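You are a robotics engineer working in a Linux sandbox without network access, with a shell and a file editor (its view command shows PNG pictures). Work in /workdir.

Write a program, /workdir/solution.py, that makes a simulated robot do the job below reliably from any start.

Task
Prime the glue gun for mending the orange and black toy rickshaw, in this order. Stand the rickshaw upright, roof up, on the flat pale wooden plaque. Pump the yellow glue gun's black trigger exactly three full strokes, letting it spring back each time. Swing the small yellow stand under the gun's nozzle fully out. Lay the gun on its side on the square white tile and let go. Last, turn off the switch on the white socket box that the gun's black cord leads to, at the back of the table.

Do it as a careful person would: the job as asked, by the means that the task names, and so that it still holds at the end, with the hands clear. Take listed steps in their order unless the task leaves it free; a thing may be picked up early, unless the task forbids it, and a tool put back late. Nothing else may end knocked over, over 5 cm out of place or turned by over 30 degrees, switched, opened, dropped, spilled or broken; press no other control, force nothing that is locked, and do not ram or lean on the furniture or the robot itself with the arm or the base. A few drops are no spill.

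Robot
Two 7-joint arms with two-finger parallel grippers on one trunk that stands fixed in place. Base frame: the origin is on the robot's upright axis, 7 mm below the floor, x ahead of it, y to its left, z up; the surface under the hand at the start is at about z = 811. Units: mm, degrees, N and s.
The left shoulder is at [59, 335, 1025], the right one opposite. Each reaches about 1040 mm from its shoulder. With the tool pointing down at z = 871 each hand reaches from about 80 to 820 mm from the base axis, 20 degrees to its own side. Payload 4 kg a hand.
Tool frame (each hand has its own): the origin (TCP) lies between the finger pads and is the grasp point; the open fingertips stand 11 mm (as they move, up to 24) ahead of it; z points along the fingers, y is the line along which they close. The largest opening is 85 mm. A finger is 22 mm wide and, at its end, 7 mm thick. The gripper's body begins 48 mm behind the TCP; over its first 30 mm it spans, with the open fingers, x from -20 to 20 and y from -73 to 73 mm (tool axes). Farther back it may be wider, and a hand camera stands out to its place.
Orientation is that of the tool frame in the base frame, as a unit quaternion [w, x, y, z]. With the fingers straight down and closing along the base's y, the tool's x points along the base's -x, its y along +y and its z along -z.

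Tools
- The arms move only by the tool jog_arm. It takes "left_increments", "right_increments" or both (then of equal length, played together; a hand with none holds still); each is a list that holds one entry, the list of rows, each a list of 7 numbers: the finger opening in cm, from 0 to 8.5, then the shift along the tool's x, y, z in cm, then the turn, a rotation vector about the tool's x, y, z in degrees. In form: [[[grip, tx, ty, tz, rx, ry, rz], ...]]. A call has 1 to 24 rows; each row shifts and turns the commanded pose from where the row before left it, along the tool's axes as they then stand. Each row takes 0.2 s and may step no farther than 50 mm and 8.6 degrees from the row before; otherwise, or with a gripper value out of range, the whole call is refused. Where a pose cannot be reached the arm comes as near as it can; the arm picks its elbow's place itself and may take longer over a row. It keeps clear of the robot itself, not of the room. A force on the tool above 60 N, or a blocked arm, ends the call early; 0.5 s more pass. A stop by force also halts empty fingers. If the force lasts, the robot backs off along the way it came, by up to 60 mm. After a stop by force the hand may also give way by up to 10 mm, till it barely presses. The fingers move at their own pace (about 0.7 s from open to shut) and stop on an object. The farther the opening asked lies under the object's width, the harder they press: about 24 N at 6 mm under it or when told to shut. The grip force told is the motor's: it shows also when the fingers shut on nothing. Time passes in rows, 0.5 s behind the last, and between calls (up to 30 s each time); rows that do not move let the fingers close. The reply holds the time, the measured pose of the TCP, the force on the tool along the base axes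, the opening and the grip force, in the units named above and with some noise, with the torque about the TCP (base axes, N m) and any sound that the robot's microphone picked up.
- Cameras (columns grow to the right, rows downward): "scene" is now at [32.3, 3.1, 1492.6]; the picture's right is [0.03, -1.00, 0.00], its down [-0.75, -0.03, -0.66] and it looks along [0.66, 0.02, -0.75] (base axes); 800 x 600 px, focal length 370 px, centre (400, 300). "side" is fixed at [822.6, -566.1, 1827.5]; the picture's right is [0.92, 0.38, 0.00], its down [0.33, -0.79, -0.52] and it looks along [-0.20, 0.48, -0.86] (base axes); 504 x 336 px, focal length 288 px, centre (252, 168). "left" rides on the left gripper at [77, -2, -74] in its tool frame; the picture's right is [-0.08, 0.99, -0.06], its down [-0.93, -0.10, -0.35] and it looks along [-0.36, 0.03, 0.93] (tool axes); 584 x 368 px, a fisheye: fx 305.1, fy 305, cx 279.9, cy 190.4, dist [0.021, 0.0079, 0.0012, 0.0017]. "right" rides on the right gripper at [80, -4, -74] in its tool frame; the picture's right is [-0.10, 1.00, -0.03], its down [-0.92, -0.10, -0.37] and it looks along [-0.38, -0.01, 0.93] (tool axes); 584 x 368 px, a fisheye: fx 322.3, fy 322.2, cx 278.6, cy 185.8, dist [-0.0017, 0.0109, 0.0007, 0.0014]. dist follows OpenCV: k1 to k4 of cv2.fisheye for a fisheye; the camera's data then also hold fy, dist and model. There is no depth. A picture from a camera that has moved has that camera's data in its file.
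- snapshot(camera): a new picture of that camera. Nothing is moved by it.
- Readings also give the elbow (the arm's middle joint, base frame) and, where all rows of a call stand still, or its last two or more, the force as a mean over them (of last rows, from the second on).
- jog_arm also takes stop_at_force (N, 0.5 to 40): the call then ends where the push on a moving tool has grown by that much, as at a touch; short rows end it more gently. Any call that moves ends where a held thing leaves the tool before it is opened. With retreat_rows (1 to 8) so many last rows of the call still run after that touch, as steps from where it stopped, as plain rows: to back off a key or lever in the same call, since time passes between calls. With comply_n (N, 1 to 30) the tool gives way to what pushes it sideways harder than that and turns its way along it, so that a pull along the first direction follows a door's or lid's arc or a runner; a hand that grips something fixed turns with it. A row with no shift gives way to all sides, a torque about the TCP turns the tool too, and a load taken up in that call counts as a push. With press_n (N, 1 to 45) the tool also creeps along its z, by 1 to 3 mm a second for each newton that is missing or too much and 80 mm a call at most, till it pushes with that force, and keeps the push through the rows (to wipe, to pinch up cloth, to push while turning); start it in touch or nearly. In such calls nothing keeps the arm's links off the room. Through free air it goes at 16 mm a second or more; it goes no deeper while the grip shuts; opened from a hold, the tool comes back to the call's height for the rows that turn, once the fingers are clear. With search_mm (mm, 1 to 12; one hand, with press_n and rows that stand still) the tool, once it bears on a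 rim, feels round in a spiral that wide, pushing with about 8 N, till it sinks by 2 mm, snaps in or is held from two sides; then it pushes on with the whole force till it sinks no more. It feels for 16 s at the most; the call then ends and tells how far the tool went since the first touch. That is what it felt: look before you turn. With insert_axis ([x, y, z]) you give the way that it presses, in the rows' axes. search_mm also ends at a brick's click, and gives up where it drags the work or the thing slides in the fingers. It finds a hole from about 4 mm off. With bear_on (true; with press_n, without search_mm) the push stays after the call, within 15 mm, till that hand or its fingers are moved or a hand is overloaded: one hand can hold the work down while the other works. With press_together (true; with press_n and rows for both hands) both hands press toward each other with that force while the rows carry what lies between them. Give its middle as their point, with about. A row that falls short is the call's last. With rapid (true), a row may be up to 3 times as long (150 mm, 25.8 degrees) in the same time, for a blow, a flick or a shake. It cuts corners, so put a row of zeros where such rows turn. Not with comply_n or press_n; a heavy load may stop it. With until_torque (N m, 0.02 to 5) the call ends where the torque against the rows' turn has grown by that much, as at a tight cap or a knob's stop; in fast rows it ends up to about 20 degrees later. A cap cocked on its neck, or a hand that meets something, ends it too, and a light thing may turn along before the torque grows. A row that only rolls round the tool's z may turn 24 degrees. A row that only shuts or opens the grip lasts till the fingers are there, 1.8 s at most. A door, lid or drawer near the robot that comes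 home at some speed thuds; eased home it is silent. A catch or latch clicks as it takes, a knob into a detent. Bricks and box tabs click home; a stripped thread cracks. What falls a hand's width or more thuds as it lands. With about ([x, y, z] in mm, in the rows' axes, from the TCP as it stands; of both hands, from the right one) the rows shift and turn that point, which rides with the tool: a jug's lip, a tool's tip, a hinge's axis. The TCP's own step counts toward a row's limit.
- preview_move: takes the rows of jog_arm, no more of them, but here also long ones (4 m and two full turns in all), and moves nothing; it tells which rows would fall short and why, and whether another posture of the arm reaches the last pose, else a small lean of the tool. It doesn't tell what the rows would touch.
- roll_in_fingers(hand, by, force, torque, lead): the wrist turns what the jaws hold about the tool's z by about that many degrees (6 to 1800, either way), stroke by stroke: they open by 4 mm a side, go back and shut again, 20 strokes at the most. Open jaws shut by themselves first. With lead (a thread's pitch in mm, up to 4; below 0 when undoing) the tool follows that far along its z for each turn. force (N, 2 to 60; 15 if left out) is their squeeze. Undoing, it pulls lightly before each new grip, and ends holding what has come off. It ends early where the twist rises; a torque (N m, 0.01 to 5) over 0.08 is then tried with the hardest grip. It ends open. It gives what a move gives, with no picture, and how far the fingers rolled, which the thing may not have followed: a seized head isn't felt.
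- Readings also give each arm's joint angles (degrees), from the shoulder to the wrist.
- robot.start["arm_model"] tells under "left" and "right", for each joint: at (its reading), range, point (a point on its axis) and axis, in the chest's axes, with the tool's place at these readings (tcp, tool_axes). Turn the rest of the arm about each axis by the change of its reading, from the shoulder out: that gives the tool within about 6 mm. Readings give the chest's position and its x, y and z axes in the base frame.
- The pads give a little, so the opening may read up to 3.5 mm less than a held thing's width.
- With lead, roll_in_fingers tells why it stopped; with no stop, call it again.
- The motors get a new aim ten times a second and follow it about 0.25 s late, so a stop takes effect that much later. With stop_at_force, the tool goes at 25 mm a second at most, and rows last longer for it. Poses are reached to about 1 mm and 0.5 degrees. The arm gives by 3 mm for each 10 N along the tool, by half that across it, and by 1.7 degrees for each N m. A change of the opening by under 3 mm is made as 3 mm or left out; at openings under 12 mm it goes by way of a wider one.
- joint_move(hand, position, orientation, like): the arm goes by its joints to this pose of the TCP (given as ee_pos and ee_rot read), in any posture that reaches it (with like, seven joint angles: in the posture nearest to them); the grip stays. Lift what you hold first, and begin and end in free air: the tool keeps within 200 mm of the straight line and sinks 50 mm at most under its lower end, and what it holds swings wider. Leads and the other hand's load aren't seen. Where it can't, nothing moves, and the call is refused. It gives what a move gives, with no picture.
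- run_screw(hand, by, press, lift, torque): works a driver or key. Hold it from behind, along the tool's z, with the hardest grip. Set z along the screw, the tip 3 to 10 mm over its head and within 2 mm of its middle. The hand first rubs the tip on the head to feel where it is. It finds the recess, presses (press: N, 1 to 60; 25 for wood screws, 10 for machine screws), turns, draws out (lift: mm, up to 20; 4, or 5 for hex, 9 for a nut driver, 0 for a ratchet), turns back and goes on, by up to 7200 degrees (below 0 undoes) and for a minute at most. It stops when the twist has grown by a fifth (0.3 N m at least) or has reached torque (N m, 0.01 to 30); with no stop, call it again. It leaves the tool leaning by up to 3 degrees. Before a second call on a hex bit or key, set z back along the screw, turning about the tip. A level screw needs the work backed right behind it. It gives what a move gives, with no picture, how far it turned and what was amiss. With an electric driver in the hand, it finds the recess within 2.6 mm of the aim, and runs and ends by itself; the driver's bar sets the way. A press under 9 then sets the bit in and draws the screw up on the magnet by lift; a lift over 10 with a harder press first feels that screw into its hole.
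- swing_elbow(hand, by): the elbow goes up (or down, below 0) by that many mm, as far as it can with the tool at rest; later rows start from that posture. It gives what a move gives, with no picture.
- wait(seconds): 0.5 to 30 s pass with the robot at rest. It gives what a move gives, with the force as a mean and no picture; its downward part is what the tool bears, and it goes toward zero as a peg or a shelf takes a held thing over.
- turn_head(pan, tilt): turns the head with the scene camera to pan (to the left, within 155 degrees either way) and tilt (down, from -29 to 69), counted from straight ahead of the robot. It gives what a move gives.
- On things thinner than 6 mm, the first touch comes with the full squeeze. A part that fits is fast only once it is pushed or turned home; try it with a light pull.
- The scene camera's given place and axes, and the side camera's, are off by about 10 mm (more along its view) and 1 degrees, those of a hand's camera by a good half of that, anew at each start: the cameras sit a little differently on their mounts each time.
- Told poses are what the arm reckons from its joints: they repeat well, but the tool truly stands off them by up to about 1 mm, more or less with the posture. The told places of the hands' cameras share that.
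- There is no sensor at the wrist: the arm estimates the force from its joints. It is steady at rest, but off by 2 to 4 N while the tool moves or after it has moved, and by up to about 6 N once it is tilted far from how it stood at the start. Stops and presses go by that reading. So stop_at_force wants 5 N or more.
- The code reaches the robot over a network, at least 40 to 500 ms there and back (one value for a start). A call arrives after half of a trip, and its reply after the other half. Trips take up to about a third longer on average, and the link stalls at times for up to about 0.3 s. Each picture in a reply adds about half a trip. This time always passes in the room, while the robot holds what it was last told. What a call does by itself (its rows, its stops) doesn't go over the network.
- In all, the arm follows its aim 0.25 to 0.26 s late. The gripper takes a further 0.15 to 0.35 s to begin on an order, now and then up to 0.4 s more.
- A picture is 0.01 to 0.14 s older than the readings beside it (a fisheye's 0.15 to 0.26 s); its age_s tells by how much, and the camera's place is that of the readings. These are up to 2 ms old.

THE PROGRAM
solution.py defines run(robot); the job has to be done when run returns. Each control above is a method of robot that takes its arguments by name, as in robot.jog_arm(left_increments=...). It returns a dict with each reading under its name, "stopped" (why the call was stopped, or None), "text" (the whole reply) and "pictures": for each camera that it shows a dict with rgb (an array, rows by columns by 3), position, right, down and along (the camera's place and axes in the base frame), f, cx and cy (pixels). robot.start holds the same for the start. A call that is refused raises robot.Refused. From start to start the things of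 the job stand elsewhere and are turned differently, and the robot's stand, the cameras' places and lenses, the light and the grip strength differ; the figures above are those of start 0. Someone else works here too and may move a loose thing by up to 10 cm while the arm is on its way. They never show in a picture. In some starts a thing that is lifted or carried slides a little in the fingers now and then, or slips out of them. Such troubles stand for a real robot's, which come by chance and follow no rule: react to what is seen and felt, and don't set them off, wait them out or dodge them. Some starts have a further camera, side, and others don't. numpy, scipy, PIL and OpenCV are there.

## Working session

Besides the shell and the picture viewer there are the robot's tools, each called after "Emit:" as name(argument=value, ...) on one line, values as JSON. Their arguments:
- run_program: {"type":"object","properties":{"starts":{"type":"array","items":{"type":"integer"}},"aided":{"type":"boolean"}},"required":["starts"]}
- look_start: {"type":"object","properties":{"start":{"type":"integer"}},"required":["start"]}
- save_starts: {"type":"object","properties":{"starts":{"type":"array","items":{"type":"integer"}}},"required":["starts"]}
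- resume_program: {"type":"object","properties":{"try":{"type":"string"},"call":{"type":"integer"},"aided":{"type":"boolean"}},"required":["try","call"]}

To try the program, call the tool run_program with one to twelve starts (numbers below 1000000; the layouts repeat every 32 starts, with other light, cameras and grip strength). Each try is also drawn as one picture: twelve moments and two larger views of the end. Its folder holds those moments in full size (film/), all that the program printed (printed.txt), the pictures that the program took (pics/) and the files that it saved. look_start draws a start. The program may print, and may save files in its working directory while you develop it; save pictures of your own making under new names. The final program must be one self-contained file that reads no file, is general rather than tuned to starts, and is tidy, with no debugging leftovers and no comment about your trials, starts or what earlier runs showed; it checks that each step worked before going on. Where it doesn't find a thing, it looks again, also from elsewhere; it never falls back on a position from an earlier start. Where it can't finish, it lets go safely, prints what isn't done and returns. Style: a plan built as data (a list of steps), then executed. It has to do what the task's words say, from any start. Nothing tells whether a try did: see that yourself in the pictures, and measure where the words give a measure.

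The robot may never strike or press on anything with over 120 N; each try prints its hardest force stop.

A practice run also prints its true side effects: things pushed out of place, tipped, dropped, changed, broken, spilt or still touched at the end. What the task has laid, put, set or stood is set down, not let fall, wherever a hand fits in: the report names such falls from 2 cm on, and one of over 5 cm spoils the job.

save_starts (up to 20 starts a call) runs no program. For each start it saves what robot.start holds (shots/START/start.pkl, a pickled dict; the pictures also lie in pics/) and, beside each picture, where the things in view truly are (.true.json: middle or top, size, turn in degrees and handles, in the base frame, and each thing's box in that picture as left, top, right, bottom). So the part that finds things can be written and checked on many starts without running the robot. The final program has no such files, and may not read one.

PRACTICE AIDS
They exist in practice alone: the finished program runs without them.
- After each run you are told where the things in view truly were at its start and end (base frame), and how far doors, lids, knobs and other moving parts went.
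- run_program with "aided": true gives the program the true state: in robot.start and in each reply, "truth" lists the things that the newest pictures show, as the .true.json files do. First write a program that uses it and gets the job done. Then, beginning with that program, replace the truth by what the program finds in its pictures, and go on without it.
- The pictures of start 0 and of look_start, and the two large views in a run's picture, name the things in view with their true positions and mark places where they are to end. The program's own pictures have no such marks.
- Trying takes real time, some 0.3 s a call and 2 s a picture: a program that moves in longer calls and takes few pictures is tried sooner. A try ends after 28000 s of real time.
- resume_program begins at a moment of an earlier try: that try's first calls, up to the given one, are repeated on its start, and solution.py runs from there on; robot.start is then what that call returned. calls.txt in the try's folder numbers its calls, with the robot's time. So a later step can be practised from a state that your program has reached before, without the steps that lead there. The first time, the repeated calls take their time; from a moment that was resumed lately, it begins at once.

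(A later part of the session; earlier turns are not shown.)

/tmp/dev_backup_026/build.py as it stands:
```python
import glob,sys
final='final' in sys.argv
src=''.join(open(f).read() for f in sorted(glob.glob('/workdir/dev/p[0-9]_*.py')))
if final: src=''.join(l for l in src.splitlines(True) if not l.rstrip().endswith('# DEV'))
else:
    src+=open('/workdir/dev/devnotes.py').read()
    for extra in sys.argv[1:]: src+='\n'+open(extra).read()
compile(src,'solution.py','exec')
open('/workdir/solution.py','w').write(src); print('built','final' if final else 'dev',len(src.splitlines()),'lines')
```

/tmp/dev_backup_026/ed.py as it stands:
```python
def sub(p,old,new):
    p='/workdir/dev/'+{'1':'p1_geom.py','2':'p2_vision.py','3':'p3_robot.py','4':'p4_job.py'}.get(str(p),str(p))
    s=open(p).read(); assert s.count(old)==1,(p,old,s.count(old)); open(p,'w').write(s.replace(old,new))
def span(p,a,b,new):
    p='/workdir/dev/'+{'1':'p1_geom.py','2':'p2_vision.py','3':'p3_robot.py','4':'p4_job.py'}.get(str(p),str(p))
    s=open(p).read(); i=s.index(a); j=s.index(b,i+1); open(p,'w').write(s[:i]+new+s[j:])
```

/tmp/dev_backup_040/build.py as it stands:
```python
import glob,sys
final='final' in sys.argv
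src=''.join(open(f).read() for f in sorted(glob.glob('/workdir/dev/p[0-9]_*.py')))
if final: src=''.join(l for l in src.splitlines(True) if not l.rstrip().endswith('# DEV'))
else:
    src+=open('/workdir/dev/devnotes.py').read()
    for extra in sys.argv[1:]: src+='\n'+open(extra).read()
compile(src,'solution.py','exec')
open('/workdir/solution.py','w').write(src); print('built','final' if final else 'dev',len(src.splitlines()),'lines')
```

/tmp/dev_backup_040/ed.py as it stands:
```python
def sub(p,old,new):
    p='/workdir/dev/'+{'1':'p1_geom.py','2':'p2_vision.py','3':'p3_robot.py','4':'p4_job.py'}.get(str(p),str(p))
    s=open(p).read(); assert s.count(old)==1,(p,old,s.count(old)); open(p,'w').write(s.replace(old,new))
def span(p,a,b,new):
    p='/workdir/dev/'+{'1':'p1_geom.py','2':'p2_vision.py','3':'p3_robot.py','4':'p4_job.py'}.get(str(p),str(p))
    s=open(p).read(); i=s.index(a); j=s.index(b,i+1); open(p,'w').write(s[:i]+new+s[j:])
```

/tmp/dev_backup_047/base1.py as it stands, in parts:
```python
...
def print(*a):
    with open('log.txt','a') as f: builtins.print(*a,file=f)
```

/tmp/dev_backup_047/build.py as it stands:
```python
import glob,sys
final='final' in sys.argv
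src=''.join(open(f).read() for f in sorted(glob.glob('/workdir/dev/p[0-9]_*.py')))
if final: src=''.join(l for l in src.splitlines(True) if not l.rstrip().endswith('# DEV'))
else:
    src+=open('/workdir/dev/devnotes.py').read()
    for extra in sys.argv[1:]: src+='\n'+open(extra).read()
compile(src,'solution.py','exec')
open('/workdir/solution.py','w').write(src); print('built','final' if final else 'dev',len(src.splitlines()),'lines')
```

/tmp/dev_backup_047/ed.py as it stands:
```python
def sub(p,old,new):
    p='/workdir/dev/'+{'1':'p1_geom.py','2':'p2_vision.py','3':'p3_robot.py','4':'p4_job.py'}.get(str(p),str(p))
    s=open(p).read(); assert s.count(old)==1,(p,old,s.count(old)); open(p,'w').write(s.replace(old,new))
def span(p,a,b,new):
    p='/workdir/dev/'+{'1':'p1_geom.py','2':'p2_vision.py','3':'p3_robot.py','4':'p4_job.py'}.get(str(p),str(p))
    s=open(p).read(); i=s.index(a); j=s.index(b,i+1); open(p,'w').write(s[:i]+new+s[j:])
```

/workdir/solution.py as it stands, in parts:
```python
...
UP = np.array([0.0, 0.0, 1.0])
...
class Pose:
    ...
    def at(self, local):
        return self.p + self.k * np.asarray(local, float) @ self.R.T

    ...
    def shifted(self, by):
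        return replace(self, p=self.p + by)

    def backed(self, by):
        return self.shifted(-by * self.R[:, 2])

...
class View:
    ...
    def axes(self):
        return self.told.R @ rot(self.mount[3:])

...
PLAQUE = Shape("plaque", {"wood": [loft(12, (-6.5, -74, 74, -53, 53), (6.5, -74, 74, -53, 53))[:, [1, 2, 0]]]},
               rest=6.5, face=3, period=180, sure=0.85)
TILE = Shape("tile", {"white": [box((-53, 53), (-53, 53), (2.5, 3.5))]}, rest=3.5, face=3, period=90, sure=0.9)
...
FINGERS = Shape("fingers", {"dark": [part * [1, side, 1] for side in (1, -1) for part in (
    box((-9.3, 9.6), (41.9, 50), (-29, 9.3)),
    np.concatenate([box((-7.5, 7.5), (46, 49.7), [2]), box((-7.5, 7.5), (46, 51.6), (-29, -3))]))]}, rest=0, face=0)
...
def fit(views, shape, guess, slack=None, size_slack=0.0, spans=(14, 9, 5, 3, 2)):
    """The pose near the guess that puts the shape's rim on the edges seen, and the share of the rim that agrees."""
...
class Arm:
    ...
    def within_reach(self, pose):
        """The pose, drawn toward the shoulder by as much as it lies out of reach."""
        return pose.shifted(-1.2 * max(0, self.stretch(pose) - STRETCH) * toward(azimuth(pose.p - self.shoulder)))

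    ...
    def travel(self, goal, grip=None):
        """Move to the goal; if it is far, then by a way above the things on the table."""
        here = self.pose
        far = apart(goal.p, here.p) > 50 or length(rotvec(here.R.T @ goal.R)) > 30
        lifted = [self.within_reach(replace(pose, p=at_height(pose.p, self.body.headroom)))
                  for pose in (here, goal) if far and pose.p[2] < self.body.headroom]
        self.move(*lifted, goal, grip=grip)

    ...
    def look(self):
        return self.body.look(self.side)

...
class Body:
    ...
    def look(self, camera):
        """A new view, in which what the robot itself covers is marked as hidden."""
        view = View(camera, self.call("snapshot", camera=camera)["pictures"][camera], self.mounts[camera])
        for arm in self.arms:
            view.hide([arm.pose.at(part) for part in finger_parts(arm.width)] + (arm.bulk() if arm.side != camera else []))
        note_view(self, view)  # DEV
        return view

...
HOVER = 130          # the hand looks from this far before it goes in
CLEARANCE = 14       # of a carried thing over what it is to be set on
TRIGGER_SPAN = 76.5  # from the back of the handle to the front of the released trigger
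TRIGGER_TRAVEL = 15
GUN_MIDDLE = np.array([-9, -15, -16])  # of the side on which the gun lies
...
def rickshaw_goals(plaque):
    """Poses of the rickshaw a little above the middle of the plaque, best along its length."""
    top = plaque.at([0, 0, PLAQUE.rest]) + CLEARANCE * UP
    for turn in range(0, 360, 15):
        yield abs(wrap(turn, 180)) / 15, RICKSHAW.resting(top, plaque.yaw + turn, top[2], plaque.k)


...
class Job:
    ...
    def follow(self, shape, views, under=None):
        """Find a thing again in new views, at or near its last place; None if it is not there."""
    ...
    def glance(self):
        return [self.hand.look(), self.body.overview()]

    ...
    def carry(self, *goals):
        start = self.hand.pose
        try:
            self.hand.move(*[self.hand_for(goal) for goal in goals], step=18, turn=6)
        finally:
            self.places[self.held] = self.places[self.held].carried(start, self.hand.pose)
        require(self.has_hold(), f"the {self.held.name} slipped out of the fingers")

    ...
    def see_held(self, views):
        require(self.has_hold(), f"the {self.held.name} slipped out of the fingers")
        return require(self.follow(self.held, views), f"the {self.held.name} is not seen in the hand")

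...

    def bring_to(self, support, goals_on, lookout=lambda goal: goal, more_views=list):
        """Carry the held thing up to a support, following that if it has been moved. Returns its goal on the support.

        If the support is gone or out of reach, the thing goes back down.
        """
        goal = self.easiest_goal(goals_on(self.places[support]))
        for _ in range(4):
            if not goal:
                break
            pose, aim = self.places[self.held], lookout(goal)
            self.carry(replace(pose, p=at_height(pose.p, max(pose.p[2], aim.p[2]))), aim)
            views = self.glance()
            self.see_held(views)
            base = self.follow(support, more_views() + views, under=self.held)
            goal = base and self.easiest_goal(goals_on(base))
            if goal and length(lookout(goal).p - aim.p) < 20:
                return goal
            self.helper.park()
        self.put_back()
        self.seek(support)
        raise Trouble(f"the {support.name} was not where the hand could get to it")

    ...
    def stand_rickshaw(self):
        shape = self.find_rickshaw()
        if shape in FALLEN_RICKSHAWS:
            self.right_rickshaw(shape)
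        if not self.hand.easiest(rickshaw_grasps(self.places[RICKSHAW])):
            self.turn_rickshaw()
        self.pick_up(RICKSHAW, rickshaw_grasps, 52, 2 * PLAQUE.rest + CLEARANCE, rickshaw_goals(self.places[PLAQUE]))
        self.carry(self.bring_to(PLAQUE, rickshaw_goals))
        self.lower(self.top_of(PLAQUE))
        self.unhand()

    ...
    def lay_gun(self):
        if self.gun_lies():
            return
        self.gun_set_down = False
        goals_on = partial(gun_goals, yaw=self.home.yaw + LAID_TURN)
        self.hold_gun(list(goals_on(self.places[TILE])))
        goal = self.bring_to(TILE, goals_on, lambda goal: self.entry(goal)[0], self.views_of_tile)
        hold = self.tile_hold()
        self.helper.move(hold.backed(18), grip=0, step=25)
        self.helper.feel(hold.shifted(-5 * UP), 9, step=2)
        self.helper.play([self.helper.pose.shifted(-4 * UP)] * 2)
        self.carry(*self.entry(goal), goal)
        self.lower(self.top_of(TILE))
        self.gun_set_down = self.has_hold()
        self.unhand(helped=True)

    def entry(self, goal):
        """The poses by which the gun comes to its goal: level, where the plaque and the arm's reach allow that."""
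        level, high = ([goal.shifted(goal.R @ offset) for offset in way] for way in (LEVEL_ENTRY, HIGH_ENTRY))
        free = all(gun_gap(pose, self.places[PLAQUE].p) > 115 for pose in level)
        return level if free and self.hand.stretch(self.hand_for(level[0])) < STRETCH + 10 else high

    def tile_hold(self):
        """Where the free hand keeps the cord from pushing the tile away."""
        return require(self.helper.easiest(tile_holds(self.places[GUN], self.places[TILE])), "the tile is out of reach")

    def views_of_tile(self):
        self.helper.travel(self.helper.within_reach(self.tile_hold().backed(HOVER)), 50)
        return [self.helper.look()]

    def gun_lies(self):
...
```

```bash
cd /workdir; cat dev/p1_geom.py
```

```text
"""Prime the glue gun: rickshaw on the plaque, three trigger strokes, stand out, gun on the tile, socket off.

Lengths are in mm and angles in degrees. Shapes are given at a nominal size; the size
of the things at hand is measured in the pictures.
"""
from contextlib import suppress
from copy import copy
from dataclasses import dataclass, replace
from functools import cached_property, partial
from itertools import product
from typing import Callable

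import cv2
import numpy as np
from scipy import ndimage
from scipy.optimize import least_squares, minimize
from scipy.spatial.transform import Rotation

UP = np.array([0.0, 0.0, 1.0])
FINGERS_DOWN = np.diag([1.0, -1.0, -1.0])
PAPER = 1.0  # most features of the table top lie on the newspaper, this far above it


class Trouble(Exception):
    """A step could not be done."""


def require(value, complaint):
    if not value:
        raise Trouble(complaint)
    return value


# ---------------------------------------------------------------- geometry

def rot(vector):
    return Rotation.from_rotvec(vector, degrees=True).as_matrix()


def rotvec(matrix):
    return Rotation.from_matrix(matrix).as_rotvec(degrees=True)


def rot_z(angle):
    return rot([0, 0, angle])


def unit(v):
    v = np.asarray(v, float)
    return v / np.maximum(np.linalg.norm(v, axis=-1, keepdims=True), 1e-9)


def length(v):
    return float(np.linalg.norm(v))


def apart(a, b):
    """The distance of two points as seen from above."""
    return length((a - b)[:2])


def wrap(angle, period=360):
    return (angle + period / 2) % period - period / 2


def azimuth(v):
    return float(np.degrees(np.arctan2(v[1], v[0])))


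def toward(angle):
    return np.array([np.cos(np.radians(angle)), np.sin(np.radians(angle)), 0.0])


def between(a, b):
    return float(np.degrees(np.arccos(np.clip(unit(a) @ unit(b), -1, 1))))


def at_height(point, z):
    return np.array([point[0], point[1], z], float)


@dataclass
class Pose:
    """Place p, axes R and size factor k of a thing or a tool."""
    p: np.ndarray
    R: np.ndarray
    k: float = 1.0

    @property
    def yaw(self):
        return azimuth(self.R[:, 0])

    def at(self, local):
        return self.p + self.k * np.asarray(local, float) @ self.R.T

    def local(self, points):
        return (np.asarray(points, float) - self.p) @ self.R / self.k

    def shifted(self, by):
        return replace(self, p=self.p + by)

    def backed(self, by):
        return self.shifted(-by * self.R[:, 2])

    def carried(self, old, new):
        """Where this pose goes when it rides along from the pose old to the pose new."""
        turn = new.R @ old.R.T
        return replace(self, p=new.p + turn @ (self.p - old.p), R=turn @ self.R)


# ---------------------------------------------------------------- cameras

class View:
    """A picture with its camera model. The mount (shift and turn) is shared by all views of a camera."""

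    def __init__(self, camera, picture, mount):
        self.camera = camera
        self.picture = picture
        self.mount = mount
        self.rgb = np.ascontiguousarray(picture["rgb"], dtype=np.uint8)
        self.told = Pose(np.array(picture["position"], float),
                         Rotation.from_matrix(np.column_stack([picture[a] for a in ("right", "down", "along")])).as_matrix())
        self.focal = np.array([picture["f"], picture.get("fy", picture["f"])], float)
        self.centre = np.array([picture["cx"], picture["cy"]], float)
        self.fisheye = picture.get("model") == "fisheye"
        self.dist = np.array(picture["dist"], float) if self.fisheye else None
        self.hidden = np.zeros(self.rgb.shape[:2], bool)

    def showing(self, rgb):
        return View(self.camera, {**self.picture, "rgb": rgb}, self.mount)

    @cached_property
    def colours(self):
        return colour_maps(self.rgb)

    @property
    def eye(self):
        return self.told.at(self.mount[:3])

    @property
    def axes(self):
        return self.told.R @ rot(self.mount[3:])

    def _bend(self, angle):
        return np.polyval([*self.dist[3::-1], 1.0], angle * angle)

    def project(self, points):
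        local = (np.asarray(points, float) - self.eye) @ self.axes
        if self.fisheye:
            radius = np.hypot(local[..., 0], local[..., 1]) + 1e-9
            angle = np.arctan2(radius, local[..., 2])
            gain = angle * self._bend(np.minimum(angle, 1.3)) / radius
        else:
            gain = 1 / np.maximum(local[..., 2], 1.0)
        return self.centre + self.focal * local[..., :2] * gain[..., None]

    def hide(self, parts):
        """Mark what lies behind these convex parts as not in view."""
        cover = self.hidden.astype(np.uint8)
        for part in parts:
            if ((part - self.eye) @ self.axes[:, 2]).min() > 10:
                cv2.fillConvexPoly(cover, cv2.convexHull(self.project(part).astype(np.int32)), 1)
        self.hidden = cover > 0

    def sample(self, image, points):
        """The image's values where the points appear, and whether they are in plain view."""
        pixels = self.project(points).astype(np.float32)
        flat = pixels.reshape(-1, pixels.shape[-2], 2)
        values = cv2.remap(image, flat, None, cv2.INTER_LINEAR, borderMode=cv2.BORDER_REPLICATE)
        seen = cv2.remap((~self.hidden).astype(np.uint8), flat, None, cv2.INTER_NEAREST)
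        return values.reshape(pixels.shape[:-1] + image.shape[2:]), seen.reshape(pixels.shape[:-1]) > 0


def level_grid(middle, half, step):
    """Points of a level square; rows run along y and columns along x."""
    ticks = np.arange(-half, half + step / 2, step)
    x, y = np.meshgrid(ticks, ticks)
    return middle + np.stack([x, y, np.zeros_like(x)], -1)


def crossing(eye_a, rays_a, eye_b, rays_b):
    """Where pairs of rays pass each other, and by how much they miss."""
    normal = np.cross(rays_a, rays_b)
    square = np.maximum((normal * normal).sum(-1), 1e-9)
    base = eye_b - eye_a
    depth = (np.cross(base, rays_b) * normal).sum(-1) / square
    return eye_a + depth[..., None] * rays_a, (base * normal).sum(-1) / np.sqrt(square)


def landmarks(view, middle):
    """Bearings and descriptors of features, found in the picture redrawn as from straight above."""
    step = float(np.clip(0.8 * length(view.eye - middle) / view.focal[0], 0.7, 1.6))
    half = 380
    grey, seen = view.sample(cv2.cvtColor(view.rgb, cv2.COLOR_RGB2GRAY), level_grid(middle, half, step))
    grey = cv2.createCLAHE(2.0, (4, 4)).apply(grey)
    mask = cv2.erode(seen.astype(np.uint8), np.ones((13, 13), np.uint8))
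    spots, descriptors = cv2.SIFT_create(1500, contrastThreshold=0.025).detectAndCompute(grey, mask)
    if len(spots) < 8:
        return None
    points = middle + np.array([[s.pt[0] * step - half, s.pt[1] * step - half, 0] for s in spots])
    return unit((points - view.eye) @ view.axes), descriptors, np.array([s.angle for s in spots])


def match_landmarks(views, middle):
    """Pairs of sightings of one feature: the two view numbers and the two bearings of each."""
    marks = [landmarks(view, middle) for view in views]
    found = []
    for i, j in zip(*np.triu_indices(len(views), 1)):
        if marks[i] is None or marks[j] is None:
            continue
        pairs = [(m.queryIdx, m.trainIdx) for m, n in cv2.BFMatcher().knnMatch(marks[i][1], marks[j][1], 2)
                 if m.distance < 0.75 * n.distance]
        if len(pairs) < 5:
            continue
        a, b = np.array(pairs).T
        points, miss = crossing(views[i].eye, marks[i][0][a] @ views[i].axes.T,
                                views[j].eye, marks[j][0][b] @ views[j].axes.T)
        good = (abs(wrap(marks[i][2][a] - marks[j][2][b])) < 20) & (abs(miss) < 40) & (abs(points[:, 2] - middle[2]) < 200)
        found += [(i, j, marks[i][0][m], marks[j][0][n]) for m, n in np.array(pairs)[good][::1 + good.sum() // 120]]
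    require(len(found) >= 60, "too little detail in the pictures to find the table")
    return [np.array(column) for column in zip(*found)]


def calibrate(views, middle, anchors):
    """Adjust the camera mounts till all views agree, and return the height of the table top.

    An anchor is a view, a known point, and the place where that view shows the point to be.
    """
    first, second, bearing_a, bearing_b = match_landmarks(views, middle)
    anchors = [(views.index(view), point, (shown - view.eye) @ view.axes) for view, point, shown in anchors]
    names = sorted({view.camera for view in views})
    owner = [names.index(view.camera) for view in views]
    spread = np.array([[8, 8, 18, 0.8, 0.8, 0.8] if name == "scene" else [4, 4, 10, 0.5, 0.5, 0.5] for name in names]
                      + [[0.4, 0.4, 0.4, 0.06, 0.06, 0.06]] * len(views))
    places = np.array([view.told.p for view in views])
    axes = np.array([view.told.R for view in views])

    def cameras(x):
        change = x[1:].reshape(-1, 6) * spread
        change = change[owner] + change[len(names):]
        return places + np.einsum("nij,nj->ni", axes, change[:, :3]), axes @ rot(change[:, 3:])

    def sightings(eyes, turned):
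        """For each pair of rays: its miss in units of the noise, its height, and the noise of that height."""
        rays_a = np.einsum("nij,nj->ni", turned[first], bearing_a)
        rays_b = np.einsum("nij,nj->ni", turned[second], bearing_b)
        points, miss = crossing(eyes[first], rays_a, eyes[second], rays_b)
        noise = np.linalg.norm(np.hstack([points - eyes[first], points - eyes[second]]), axis=1) / 700
        return miss / noise, points[:, 2], noise * np.hypot(2, 1 / (np.linalg.norm(rays_a - rays_b, axis=1) + 1e-3))

    def residuals(x, tolerance, on_table):
        eyes, turned = cameras(x)
        miss, heights, noise = sightings(eyes, turned)
        errors = np.concatenate([miss, ((heights - x[0]) / noise)[on_table]]) / tolerance
        return np.concatenate([0.5 * np.sign(errors) * np.sqrt(np.log1p(errors ** 2)), x[1:],
                               [(x[0] - FIXED[0]) * 5 if FIXED and len(on_table) else 0],  # DEV
                               *(((point - eyes[i]) @ turned[i] - shown) / 0.6 for i, point, shown in anchors)])

    x = np.zeros(1 + spread.size)
    for tolerance in (8, 2):
        x = least_squares(residuals, x, args=(tolerance, []), max_nfev=12).x
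    for _ in range(2):
        miss, heights, _ = sightings(*cameras(x))
        sound = heights[abs(miss) < 2]
        x[0] = sound[np.argmax((abs(sound[:, None] - sound[::3]) < 2).sum(1))]
        on_table = (abs(heights - x[0]) < 5) & (abs(miss) < 2)
        x = least_squares(residuals, x, args=(1, on_table), max_nfev=12).x
    for view, number in zip(views, owner):
        view.mount[:] = x[1:].reshape(-1, 6)[number] * spread[number]
    note("calibrate", len(first), on_table.sum(), np.bincount(np.r_[first, second]), np.median(abs(miss)))  # DEV
    return float(x[0]) - PAPER
FIXED = []  # DEV
```

```bash
cd /workdir; cat dev/p2_vision.py; cat dev/sum.sh
```

```text
# ---------------------------------------------------------------- colours

def ramp(value, zero, one):
    return np.clip((value - zero) / (one - zero), 0, 1)


def colour_maps(rgb):
    """For each colour, how well each pixel (0 to 1) fits it, after white balance."""
    image = cv2.GaussianBlur(rgb.astype(np.float32), (0, 0), 0.6) + 1
    value = image.max(2)
    clipped = ramp(image, 238, 252)
    glare = 12 * clipped[..., 0]  # where red is clipped, warm colours drift toward yellow
    pale = image.min(2) > 0.68 * value
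    image /= np.median(image[pale & (value >= np.percentile(value[pale], 65))], axis=0) if pale.any() else 255
    image += clipped * (image.max(2, keepdims=True) - image)
    hue, saturation, value = cv2.split(cv2.cvtColor(image, cv2.COLOR_RGB2HSV))
    vivid = ramp(saturation * value, 0.12, 0.3)
    yellow = ramp(hue, 31, 39) * ramp(hue, 72, 62) * ramp(saturation, 0.3, 0.65) * vivid
    orange = ramp(hue, 12, 20) * ramp(hue - glare, 54, 44) * ramp(saturation, 0.3, 0.7) * vivid
    wood = ramp(hue, 15, 25) * ramp(hue - glare, 65, 52) * ramp(saturation * value, 0.1, 0.22) * ramp(saturation, 0.72, 0.55)
    black = ramp(value, 0.5, 0.2)
    return {
        "yellow": yellow,
        "orange": orange,
        "black": black,
        "dark": 1.5 * (1 - value),
        "toy": np.maximum(orange, black),
        "wood": wood * ramp(value, 0.45, 0.75),
        "white": ramp(saturation, 0.26, 0.17) * ramp(value, 0.5, 0.7),
        "plain": ramp(saturation, 0.45, 0.3) * ramp(value, 0.25, 0.4),
        "log": np.log(image + 0.05),
    }


# ---------------------------------------------------------------- shapes

def loft(squareness, *sections):
    """A convex body through rounded sections, each given as x, least y, most y, least z, most z."""
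    angle = np.linspace(0, 2 * np.pi, 16, endpoint=False)
    ring = np.column_stack([np.cos(angle), np.sin(angle)])
    ring = (np.sign(ring) * abs(ring).round(9) ** (2 / squareness) + 1) / 2
    return np.array([[x, y0 + u * (y1 - y0), z0 + v * (z1 - z0)] for x, y0, y1, z0, z1 in sections for u, v in ring])


def box(xs, ys, zs):
    return np.array([[x, y, z] for x in xs for y in ys for z in zs], float)


@dataclass(eq=False)
class Shape:
    """A thing as convex parts of given colours. The first colour is the one it is searched by."""
    name: str
    layers: dict
    rest: float           # height of its origin above what it lies on
    face: float           # height above its origin at which it shows best from above
    period: float = 360   # turn after which it looks the same
    roll: float = 0       # how it leans at rest
    slack: tuple = (1, 0.2)  # how far its height and tilt may be from those at rest
    sure: float = 0.72    # share of its rim that has to agree for a fit to be trusted by itself
    merit: float = 0.42   # least rating at which a search takes something for this thing

    def resting(self, place, yaw, level, k):
        return Pose(at_height(place, level + self.rest * k), rot_z(yaw) @ rot([self.roll, 0, 0]), k)

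    def lowest(self, pose):
        return min(pose.at(part)[:, 2].min() for parts in self.layers.values() for part in parts)


# x runs toward the nozzle, y down the handle, z out of the side that lies up
GUN = Shape("glue gun", {"yellow": [
    loft(3, (-86, -67, -47, -5, 5), (-83, -71.5, -40.5, -12, 12), (-70, -75.5, -30, -16.5, 16.5),
         (-20, -75, -26.5, -15.5, 15.5), (20, -74, -30, -15.5, 15.5), (70, -71.5, -37.5, -14, 14),
         (87.5, -67, -50, -8.5, 8.5), (92.5, -64, -50, -6, 6)),
    loft(3, (-34, -75, -25.5, -13, 13), (-15, -75, -35, -13, 13))[:, [1, 0, 2]],
    loft(3, (-15, -75, -35, -13, 13), (55, -95, -58, -12, 12), (61, -94.5, -61, -8, 8))[:, [1, 0, 2]],
]}, rest=20, face=3, slack=(8, 8))

RICKSHAW_HOOD = [
    loft(4, (-44.5, -24.5, 24.5, 19.5, 25), (-38, -26, 26, 19, 29), (-10, -26.5, 26.5, 19.5, 31),
         (20, -26, 26, 19, 30), (38.5, -23.5, 23.5, 19, 28)),
    loft(12, (-46, -23.5, 23.5, 2, 22), (-16, -23.5, 23.5, 10.5, 25)),
    loft(12, (36, -24, 24, 3.5, 24.5), (47.5, -20, 20, 0.5, 7)),
]
RICKSHAW_BODY = loft(8, (-48.5, -25, 25, -28.5, -1), (-10, -26, 26, -30.5, 0), (30.5, -24.5, 24.5, -29.5, 0),
                     (45.5, -16, 16, -20.5, 5))
RICKSHAW = Shape("rickshaw", {"orange": RICKSHAW_HOOD, "toy": [np.concatenate([*RICKSHAW_HOOD, RICKSHAW_BODY])]},
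                 rest=31.5, face=21, roll=-5, slack=(6, 3))

# lying on one side or the other, with the roof toward y
FALLEN_RICKSHAWS = [Shape("fallen rickshaw", {colour: [part[:, [0, 2, 1]] * [front, 1, 1] for part in parts]
                                              for colour, parts in RICKSHAW.layers.items()},
                          rest=26, face=15, slack=(5, 4), sure=0.62, merit=0.3) for front in (1, -1)]

PLAQUE = Shape("plaque", {"wood": [loft(12, (-6.5, -74, 74, -53, 53), (6.5, -74, 74, -53, 53))[:, [1, 2, 0]]]},
               rest=6.5, face=3, period=180, sure=0.85)
TILE = Shape("tile", {"white": [box((-53, 53), (-53, 53), (2.5, 3.5))]}, rest=3.5, face=3, period=90, sure=0.9)

# the origin is on the face plate, in the middle of the rocker; x runs toward ON and y toward the plug
SOCKET = Shape("socket box", {"black": [box((-17, 17), (65, 100), (0, 24))]}, rest=51, face=0)

# in the tool frame: the pads of the wide open fingers and the links behind them
FINGERS = Shape("fingers", {"dark": [part * [1, side, 1] for side in (1, -1) for part in (
    box((-9.3, 9.6), (41.9, 50), (-29, 9.3)),
    np.concatenate([box((-7.5, 7.5), (46, 49.7), [2]), box((-7.5, 7.5), (46, 51.6), (-29, -3))]))]}, rest=0, face=0)


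# ---------------------------------------------------------------- fitting shapes to pictures

def outline(eye, pose, parts, spacing=3.0):
    """Points along the rim of the parts as the eye sees them, with outward normals, in the pose's frame."""
    eye = pose.local(eye)
    along = unit(-eye)
    right = unit(np.cross(along, np.eye(3)[np.argmin(abs(along))]))
    axes = np.column_stack([right, np.cross(along, right), along])

    def flatten(points):
        seen = (points - eye) @ axes
        return (seen[:, :2] / np.maximum(seen[:, 2:], 1.0) * length(eye)).astype(np.float32)

    rims = [part[cv2.convexHull(flatten(part), returnPoints=False)[:, 0]] for part in parts]
    walls = [unit(np.cross(np.roll(rim, -1, 0) - rim, rim - eye)) for rim in rims]
    points, normals = [], []
    for rim, wall in zip(rims, walls):
        edges = np.roll(rim, -1, 0) - rim
        ends = np.cumsum(np.linalg.norm(edges, axis=1))
        marks = np.arange(spacing / 2, ends[-1], spacing)
        edge = np.searchsorted(ends, marks)
        spots = rim[edge] + edges[edge] - unit(edges[edge]) * (ends[edge] - marks)[:, None]
        free = np.ones(len(spots), bool)
        for other in walls:
            if other is not wall:
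                free &= ((spots - eye) @ other.T).max(1) > 0.5
        points.append(spots[free])
        normals.append(wall[edge][free])
    return np.concatenate(points), np.concatenate(normals)


def edge_offsets(view, colour, points, normals, span):
    """How far along each normal the picture shows the edge, how clearly, and whether the place is in view."""
    pixel = np.linalg.norm(points - view.eye, axis=1).mean() / view.focal[0]
    steps = np.arange(-span - 4 * pixel, span + 4 * pixel, pixel / 3)
    line = points[:, None] + normals[:, None] * steps[:, None]
    profile, seen = view.sample(view.colours["log" if colour == "white" else colour], line)
    slope = -ndimage.gaussian_filter1d(profile, 3, axis=1, order=1) * 10
    drop = np.minimum(edge_strength(slope), 1.5) if colour == "white" else slope
    seen = ndimage.minimum_filter1d(seen, 13, axis=1)
    best = np.argmax(drop * seen / (1 + (steps / (span + pixel)) ** 2), axis=1)
    rows = np.arange(len(points))
    clear = ramp(drop[rows, best], 0.12, 0.4) * seen[rows, best] * (abs(steps[best]) < span + 3 * pixel)
    return steps[best], clear, seen[:, len(steps) // 2], pixel


def edge_strength(slope):
    """The step in log colour as one number; a change of tint counts more than one of brightness."""
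    grey = slope.mean(-1)
    return np.hypot(3 * grey, 14 * np.linalg.norm(slope - grey[..., None], axis=-1))


def find_edges(views, shape, pose, span):
    """For all rim points in view: the point on the shape, the edge seen, its normal, its clearness, a pixel's size."""
    found = []
    for view in views:
        for colour, parts in shape.layers.items():
            local, normals = outline(view.eye, pose, parts)
            points, normals = pose.at(local), normals @ pose.R.T
            offsets, clear, seen, pixel = edge_offsets(view, colour, points, normals, span)
            table = np.column_stack([local, points + normals * offsets[:, None], normals, clear,
                                     np.full(len(local), max(pixel, 0.6)), np.full(len(local), 1 / len(local))])
            found.append(table[seen])
    table = np.concatenate(found)
    return table[:, :3], table[:, 3:6], table[:, 6:9], table[:, 9], table[:, 10], table[:, 11].sum() / len(shape.layers)


def fit(views, shape, guess, slack=None, size_slack=0.0, spans=(14, 9, 5, 3, 2)):
    """The pose near the guess that puts the shape's rim on the edges seen, and the share of the rim that agrees."""
    rise, tilt = slack or shape.slack
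    spread = np.array([spans[0], spans[0], rise, tilt, tilt, spans[0], size_slack])

    def posed(x):
        change = x * spread
        return Pose(guess.p + change[:3], rot(change[3:6]) @ guess.R, guess.k * (1 + change[6]))

    def residuals(x, local, edges, normals, clear, pixel, tolerance):
        errors = ((posed(x).at(local) - edges) * normals).sum(1) / tolerance
        return np.concatenate([0.4 * clear * tolerance / pixel * np.sign(errors) * np.sqrt(np.log1p(errors ** 2)), x])

    x = np.zeros(7)
    for span in spans:
        local, edges, normals, clear, pixel, in_view = find_edges(views, shape, posed(x), span)
        if in_view < 0.25:
            return guess, 0.0
        x = least_squares(residuals, x, args=(local, edges, normals, clear, pixel, np.maximum(pixel, span / 3)),
                          max_nfev=8).x
    agrees = (clear > 0.5) & (abs(((posed(x).at(local) - edges) * normals).sum(1)) < 1.2 + pixel)
    return posed(x), float(np.average(agrees, weights=1 / pixel))


# ---------------------------------------------------------------- searching pictures

CELL = 3.0  # step of the grids that are searched


def footprint(shape):
    """The shape's first colour as seen from above, on a grid centred on its origin."""
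    parts = next(iter(shape.layers.values()))
    half = int(max(abs(part[:, :2]).max() for part in parts) / CELL) + 6
    mask = np.zeros((2 * half + 1, 2 * half + 1), np.uint8)
    for part in parts:
        cv2.fillConvexPoly(mask, cv2.convexHull(np.round(part[:, :2] / CELL + half).astype(np.int32)), 1)
    return mask


def colour_likeness(view, shape, points):
    """High where the shape's colour fills its footprint and ends around it."""
    colour, seen = view.sample(view.colours[next(iter(shape.layers))], points)
    inside = footprint(shape)
    around = cv2.dilate(inside, np.ones((9, 9), np.uint8)) - inside
    return cv2.filter2D(colour * seen, -1, inside / inside.sum() - around / around.sum())


def tile_likeness(view, shape, points):
    """High where four straight edges of the tile's length enclose plain white."""
    log, seen = view.sample(view.colours["log"], points)
    white = view.sample(view.colours["white"], points)[0]
    half = round(shape.layers["white"][0].max() / CELL)
    blur = max(1.0, length(view.eye - points.mean((0, 1))) / view.focal[0] / CELL)
    sides, busy = [], 0
    for axis in (0, 1):
        slope = ndimage.gaussian_filter1d(log, blur, axis=axis, order=1) * 3.3 * blur
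        busy = busy + np.minimum(edge_strength(slope), 1)
        slope /= np.maximum(edge_strength(slope), 1)[..., None]
        halves = ndimage.maximum_filter1d(edge_strength(ndimage.uniform_filter1d(slope, half, axis=1 - axis)), 3, axis)
        line = np.minimum(np.roll(halves, half // 2, 1 - axis), np.roll(halves, -(half // 2), 1 - axis)) * seen
        sides += [np.roll(line, half, axis), np.roll(line, -half, axis)]
    plain = ndimage.uniform_filter(white * seen * ramp(busy, 1.2, 0.4), 2 * half - 5)
    return np.prod(np.array(sides) + 0.02, axis=0) ** 0.25 * plain ** 2


def search(view, shape, likeness, zone, half, count=6):
    """The likeliest resting poses of a shape, with their scores, within half of the zone's place on the table."""
    grid = level_grid(np.array([0, 0, shape.rest + shape.face]), half / zone.k, CELL)
    peaks = []
    for yaw in np.arange(0, shape.period, min(10, shape.period / 24)):
        points = replace(zone, R=rot_z(yaw)).at(grid)
        score = likeness(view, shape, points)
        rows, columns = np.nonzero((score == ndimage.maximum_filter(score, 15)) & (score > 0.05))
        peaks += [(float(score[r, c]), shape.resting(points[r, c], yaw, zone.p[2], zone.k)) for r, c in zip(rows, columns)]
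    best = []
    for score, pose in sorted(peaks, key=lambda peak: -peak[0]):
        if len(best) < count and all(length(pose.p - other.p) > 35 or abs(wrap(pose.yaw - other.yaw, shape.period)) > 100
                                     for _, other in best):
            best.append((score, pose))
    return best


# ---------------------------------------------------------------- the switch

def plate_marks(lit):
    """Shades of the face plate round the rocker, a cell to the mm: the seam, the two words and the lamp."""
    x, y = np.moveaxis(level_grid(np.zeros(3), 40, 1)[..., :2], -1, 0)
    shade = np.zeros(x.shape, np.float32)
    shade[abs(y - 36.5) < 1] = -1
    shade[(abs(x - 30.5) < 4) & (abs(y) < 8.5)] = -0.5
    shade[(abs(x + 30.5) < 4) & (abs(y) < 11.5)] = -0.5
    shade[np.hypot(x, y + 28.7) < 4] = 0.6 if lit else -0.4
    return shade


def detail(image, blur):
    return cv2.GaussianBlur(image, (0, 0), blur) - cv2.GaussianBlur(image, (0, 0), 4 * blur)


def socket_likeness(view, shape, points):
    """High where a black plug sits beside a white plate with the switch's marks."""
    plug = ndimage.maximum_filter(colour_likeness(view, shape, points + 12 * UP), 5)
    red, seen = view.sample(view.colours["log"][..., 0].copy(), points)
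    white = ndimage.uniform_filter(view.sample(view.colours["plain"], points)[0] * seen, round(60 / CELL))
    marks = detail(plate_marks(True), CELL)[1::round(CELL), 1::round(CELL)]
    match = np.pad(cv2.matchTemplate(np.clip(detail(red, 1), -0.08, 0.08), marks, cv2.TM_CCOEFF_NORMED), len(marks) // 2)
    return np.sqrt(np.maximum(plug, 0) * np.maximum(match, 0)) * white


def fit_switch(views, guess, lit=True):
    """The pose of the socket box that puts the plate's marks on those seen, and how well they agree."""
    grid = level_grid(np.zeros(3), 40, 1)
    reds = [view.colours["log"][..., 0].copy() for view in views]

    def posed(x):
        return replace(guess, p=guess.p + x[:3], R=rot_z(x[3]) @ guess.R)

    def mismatch(x, marks, blur):
        agreement = [unit(detail(view.sample(red, posed(x).at(grid))[0], blur).ravel()) @ marks
                     for view, red in zip(views, reds)]
        return (x[2] / 60) ** 2 - np.mean(agreement)

    x = np.zeros(4)
    for blur in (3.0, 1.5):
        best = minimize(mismatch, x, args=(unit(detail(plate_marks(lit), blur).ravel()), blur), method="Nelder-Mead",
                        options={"initial_simplex": x + blur * np.eye(5, 4), "xatol": 0.1, "fatol": 1e-3})
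        x = best.x
    return posed(x), -float(best.fun)


# ---------------------------------------------------------------- finding things

def locate(views, shape, zone, half, size_slack=0.0):
    """Search one view after the other for a thing that all of them bear out; None if there is none."""
    likeness = {TILE: tile_likeness, SOCKET: socket_likeness}.get(shape, colour_likeness)
    for view in views:
        rated = []
        for score, guess in search(view, shape, likeness, zone, half):
            if shape is SOCKET:
                pose, agreement = fit_switch(views, guess)
                merit = 2.5 * score * agreement * fit(views, shape, pose, spans=(5, 3))[1]
            else:
                pose, agreement = fit(views, shape, guess, size_slack=size_slack)
                merit = score * agreement ** 2
            rated.append((merit, pose))
        merit, pose = max(rated, key=lambda entry: entry[0], default=(0, None))
        note("locate", shape.name, view.camera, [round(entry[0], 2) for entry in rated])  # DEV
        if merit > shape.merit:
            return pose
    return None


def finger_anchor(views, hand):
    """Ties a hand's camera to its open fingers, which stand out in the mean of its views. The hand is that of the last."""
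    mean = views[-1].showing(np.mean([view.rgb for view in views], axis=0))
    shown, agreement = max((fit([mean], FINGERS, hand.shifted(depth * mean.axes[:, 2]), slack=(10, 0.3), spans=(9, 5, 3, 1.5, 1, 0.7))
                            for depth in (0, -10, 10)), key=lambda result: result[1])
    note("anchor", hand.local(shown.p), agreement)  # DEV
    return [(views[-1], hand.p, shown.p)] if agreement > 0.55 else []


STAND_PIVOT = np.array([60, -38.5, 0])
STAND_OUT = 140  # direction in the gun's frame of the stand when it is fully out
STAND_HALF_WIDTH = 12  # as an angle about its pivot


def stand_angle(view, gun):
    """The direction of the stand in the gun's frame, by its edge on the nozzle's side; None if it is not seen."""
    angles = np.arange(15.0, 160.0)
    spokes = STAND_PIVOT + np.array([[radius * toward(a) for radius in range(21, 28)] for a in angles])
    yellow, seen = view.sample(view.colours["yellow"], gun.at(spokes))
    band = ndimage.uniform_filter1d((yellow * seen).mean(1), 9)
    rise = (band[10:] - band[:-10]) * seen.all(1)[:-10]
    return float(angles[5 + np.argmax(rise)] + STAND_HALF_WIDTH) if rise.max() > 0.3 else None


def trigger_is_out(view, gun):
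    """Whether the trigger fills the place where its front lies when it has sprung back."""
    black, seen = view.sample(view.colours["black"], gun.at(box((-12, -10), (-18, -14, -10), [4])))
    return not seen.any() or black[seen].mean() > 0.4
#!/bin/bash
# sum.sh RUNPREFIX : one line per try
for d in /workdir/runs/$1_start*; do
echo "$(basename $d): $(grep -E "=====|TROUBLE|STROKE|heard|STAND|LAMP" $d/log.txt | sed -E 's/  +/ /g; s/^ //; s/^([0-9]+)\.[0-9] ===== ([a-z]+) .*/|\1 \2/; s/^[0-9.]+ heard: (.*)/<\1>/; s/^[0-9.]+ STROKE [0-9] (.*)/(\1)/; s/^[0-9.]+ STAND (.*)/\1/; s/^[0-9.]+ LAMP/L/; s/the (left|right) hand stopped on its way: stopped in row [0-9]+ \([a-z]+ hand\): //' | cut -c1-70 | tr '\n' ' ')"
done
```

```bash
cd /workdir/dev; rm -rf /tmp/dev_backup_049; mkdir /tmp/dev_backup_049; cp *.py /tmp/dev_backup_049/; python3 - <<'E'
from ed import *
sub(4,"def bring_to(self, support, goals_on, lookout=lambda goal: goal, more_views=list):","def bring_to(self, support, goals_on, look, lookout=lambda goal: goal):")
sub(4,"""            views = self.glance()
            self.see_held(views)
            base = self.follow(support, more_views() + views, under=self.held)
""","""            base = self.follow(support, look(), under=self.held)
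""")
sub(4,"self.carry(self.bring_to(PLAQUE, rickshaw_goals))","self.carry(self.bring_to(PLAQUE, rickshaw_goals, self.glance))")
sub(4,"goal = self.bring_to(TILE, goals_on, lambda goal: self.entry(goal)[0], self.views_of_tile)","goal = self.bring_to(TILE, goals_on, self.see_gun_and_tile, lambda goal: self.entry(goal)[0])")
sub(4,"""    def views_of_tile(self):
        self.helper.travel(self.helper.within_reach(self.tile_hold().backed(HOVER)), 50)
        return [self.helper.look()]
""","""    def see_gun_and_tile(self):
        \"\"\"See how the gun sits in the hand. Returns the views, which show the tile as well.\"\"\"
        views = self.glance()
        self.helper.travel(self.helper.within_reach(self.tile_hold().backed(HOVER)), 50)
        views.insert(0, self.helper.look())
        self.see_held(views)
        return views
""")
sub(4,"CLEARANCE = 14       # of a carried thing over what it is to be set on\n","CLEARANCE = 14       # of a carried thing over what it is to be set on\nSAG = 5              # by which the rickshaw may hang lower in the fingers than it was taken\n")
sub(4,"    top = plaque.at([0, 0, PLAQUE.rest]) + CLEARANCE * UP\n","    top = plaque.at([0, 0, PLAQUE.rest]) + (CLEARANCE + SAG) * UP\n")
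sub(4,"52, 2 * PLAQUE.rest + CLEARANCE, rickshaw_goals(self.places[PLAQUE]))","52, 2 * PLAQUE.rest + CLEARANCE + SAG, rickshaw_goals(self.places[PLAQUE]))")
E
cd /workdir; python3 dev/build.py final; grep -nE "note|DEV|truth|FIXED" solution.py; awk 'length>130' solution.py; python3 -m pyflakes solution.py 2>&1 | head
```

```text
built final 1486 lines
    shown, agreement = max((fit([mean], FINGERS, hand.shifted(depth * mean.axes[:, 2]), slack=(10, 0.3), spans=(9, 5, 3, 1.5, 1, 0.7))
python3.13: No module named pyflakes
```

```bash
cd /workdir/dev; python3 - <<'E'
from ed import *
sub(2,"""    shown, agreement = max((fit([mean], FINGERS, hand.shifted(depth * mean.axes[:, 2]), slack=(10, 0.3), spans=(9, 5, 3, 1.5, 1, 0.7))
                            for depth in (0, -10, 10)), key=lambda result: result[1])
""","""    guesses = (hand.shifted(depth * mean.axes[:, 2]) for depth in (0, -10, 10))
    fits = (fit([mean], FINGERS, guess, slack=(10, 0.3), spans=(9, 5, 3, 1.5, 1, 0.7)) for guess in guesses)
    shown, agreement = max(fits, key=lambda result: result[1])
""")
E
cd /workdir; python3 dev/build.py final; grep -nE "note|DEV|truth|FIXED" solution.py; awk 'length>130' solution.py
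python3 - <<'E'
import ast,re,collections
s=open('/workdir/solution.py').read(); t=ast.parse(s)
names=set()
for n in ast.walk(t):
    if isinstance(n,(ast.FunctionDef,ast.ClassDef)): names.add(n.name)
for n in t.body:
    if isinstance(n,ast.Assign):
        for x in n.targets:
            if isinstance(x,ast.Name): names.add(x.id)
    if isinstance(n,(ast.Import,ast.ImportFrom)):
        for a in n.names: names.add(a.asname or a.name)
c=collections.Counter(re.findall(r'\w+',s))
print('unused',[n for n in names if c[n]<2])
E
grep -n "bring_to\|see_gun_and_tile\|SAG" solution.py
```

```text
built final 1487 lines
unused []
862:SAG = 5              # by which the rickshaw may hang lower in the fingers than it was taken
946:    top = plaque.at([0, 0, PLAQUE.rest]) + (CLEARANCE + SAG) * UP
1154:    def bring_to(self, support, goals_on, look, lookout=lambda goal: goal):
1211:        self.pick_up(RICKSHAW, rickshaw_grasps, 52, 2 * PLAQUE.rest + CLEARANCE + SAG, rickshaw_goals(self.places[PLAQUE]))
1212:        self.carry(self.bring_to(PLAQUE, rickshaw_goals, self.glance))
1382:        goal = self.bring_to(TILE, goals_on, self.see_gun_and_tile, lambda goal: self.entry(goal)[0])
1402:    def see_gun_and_tile(self):
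```

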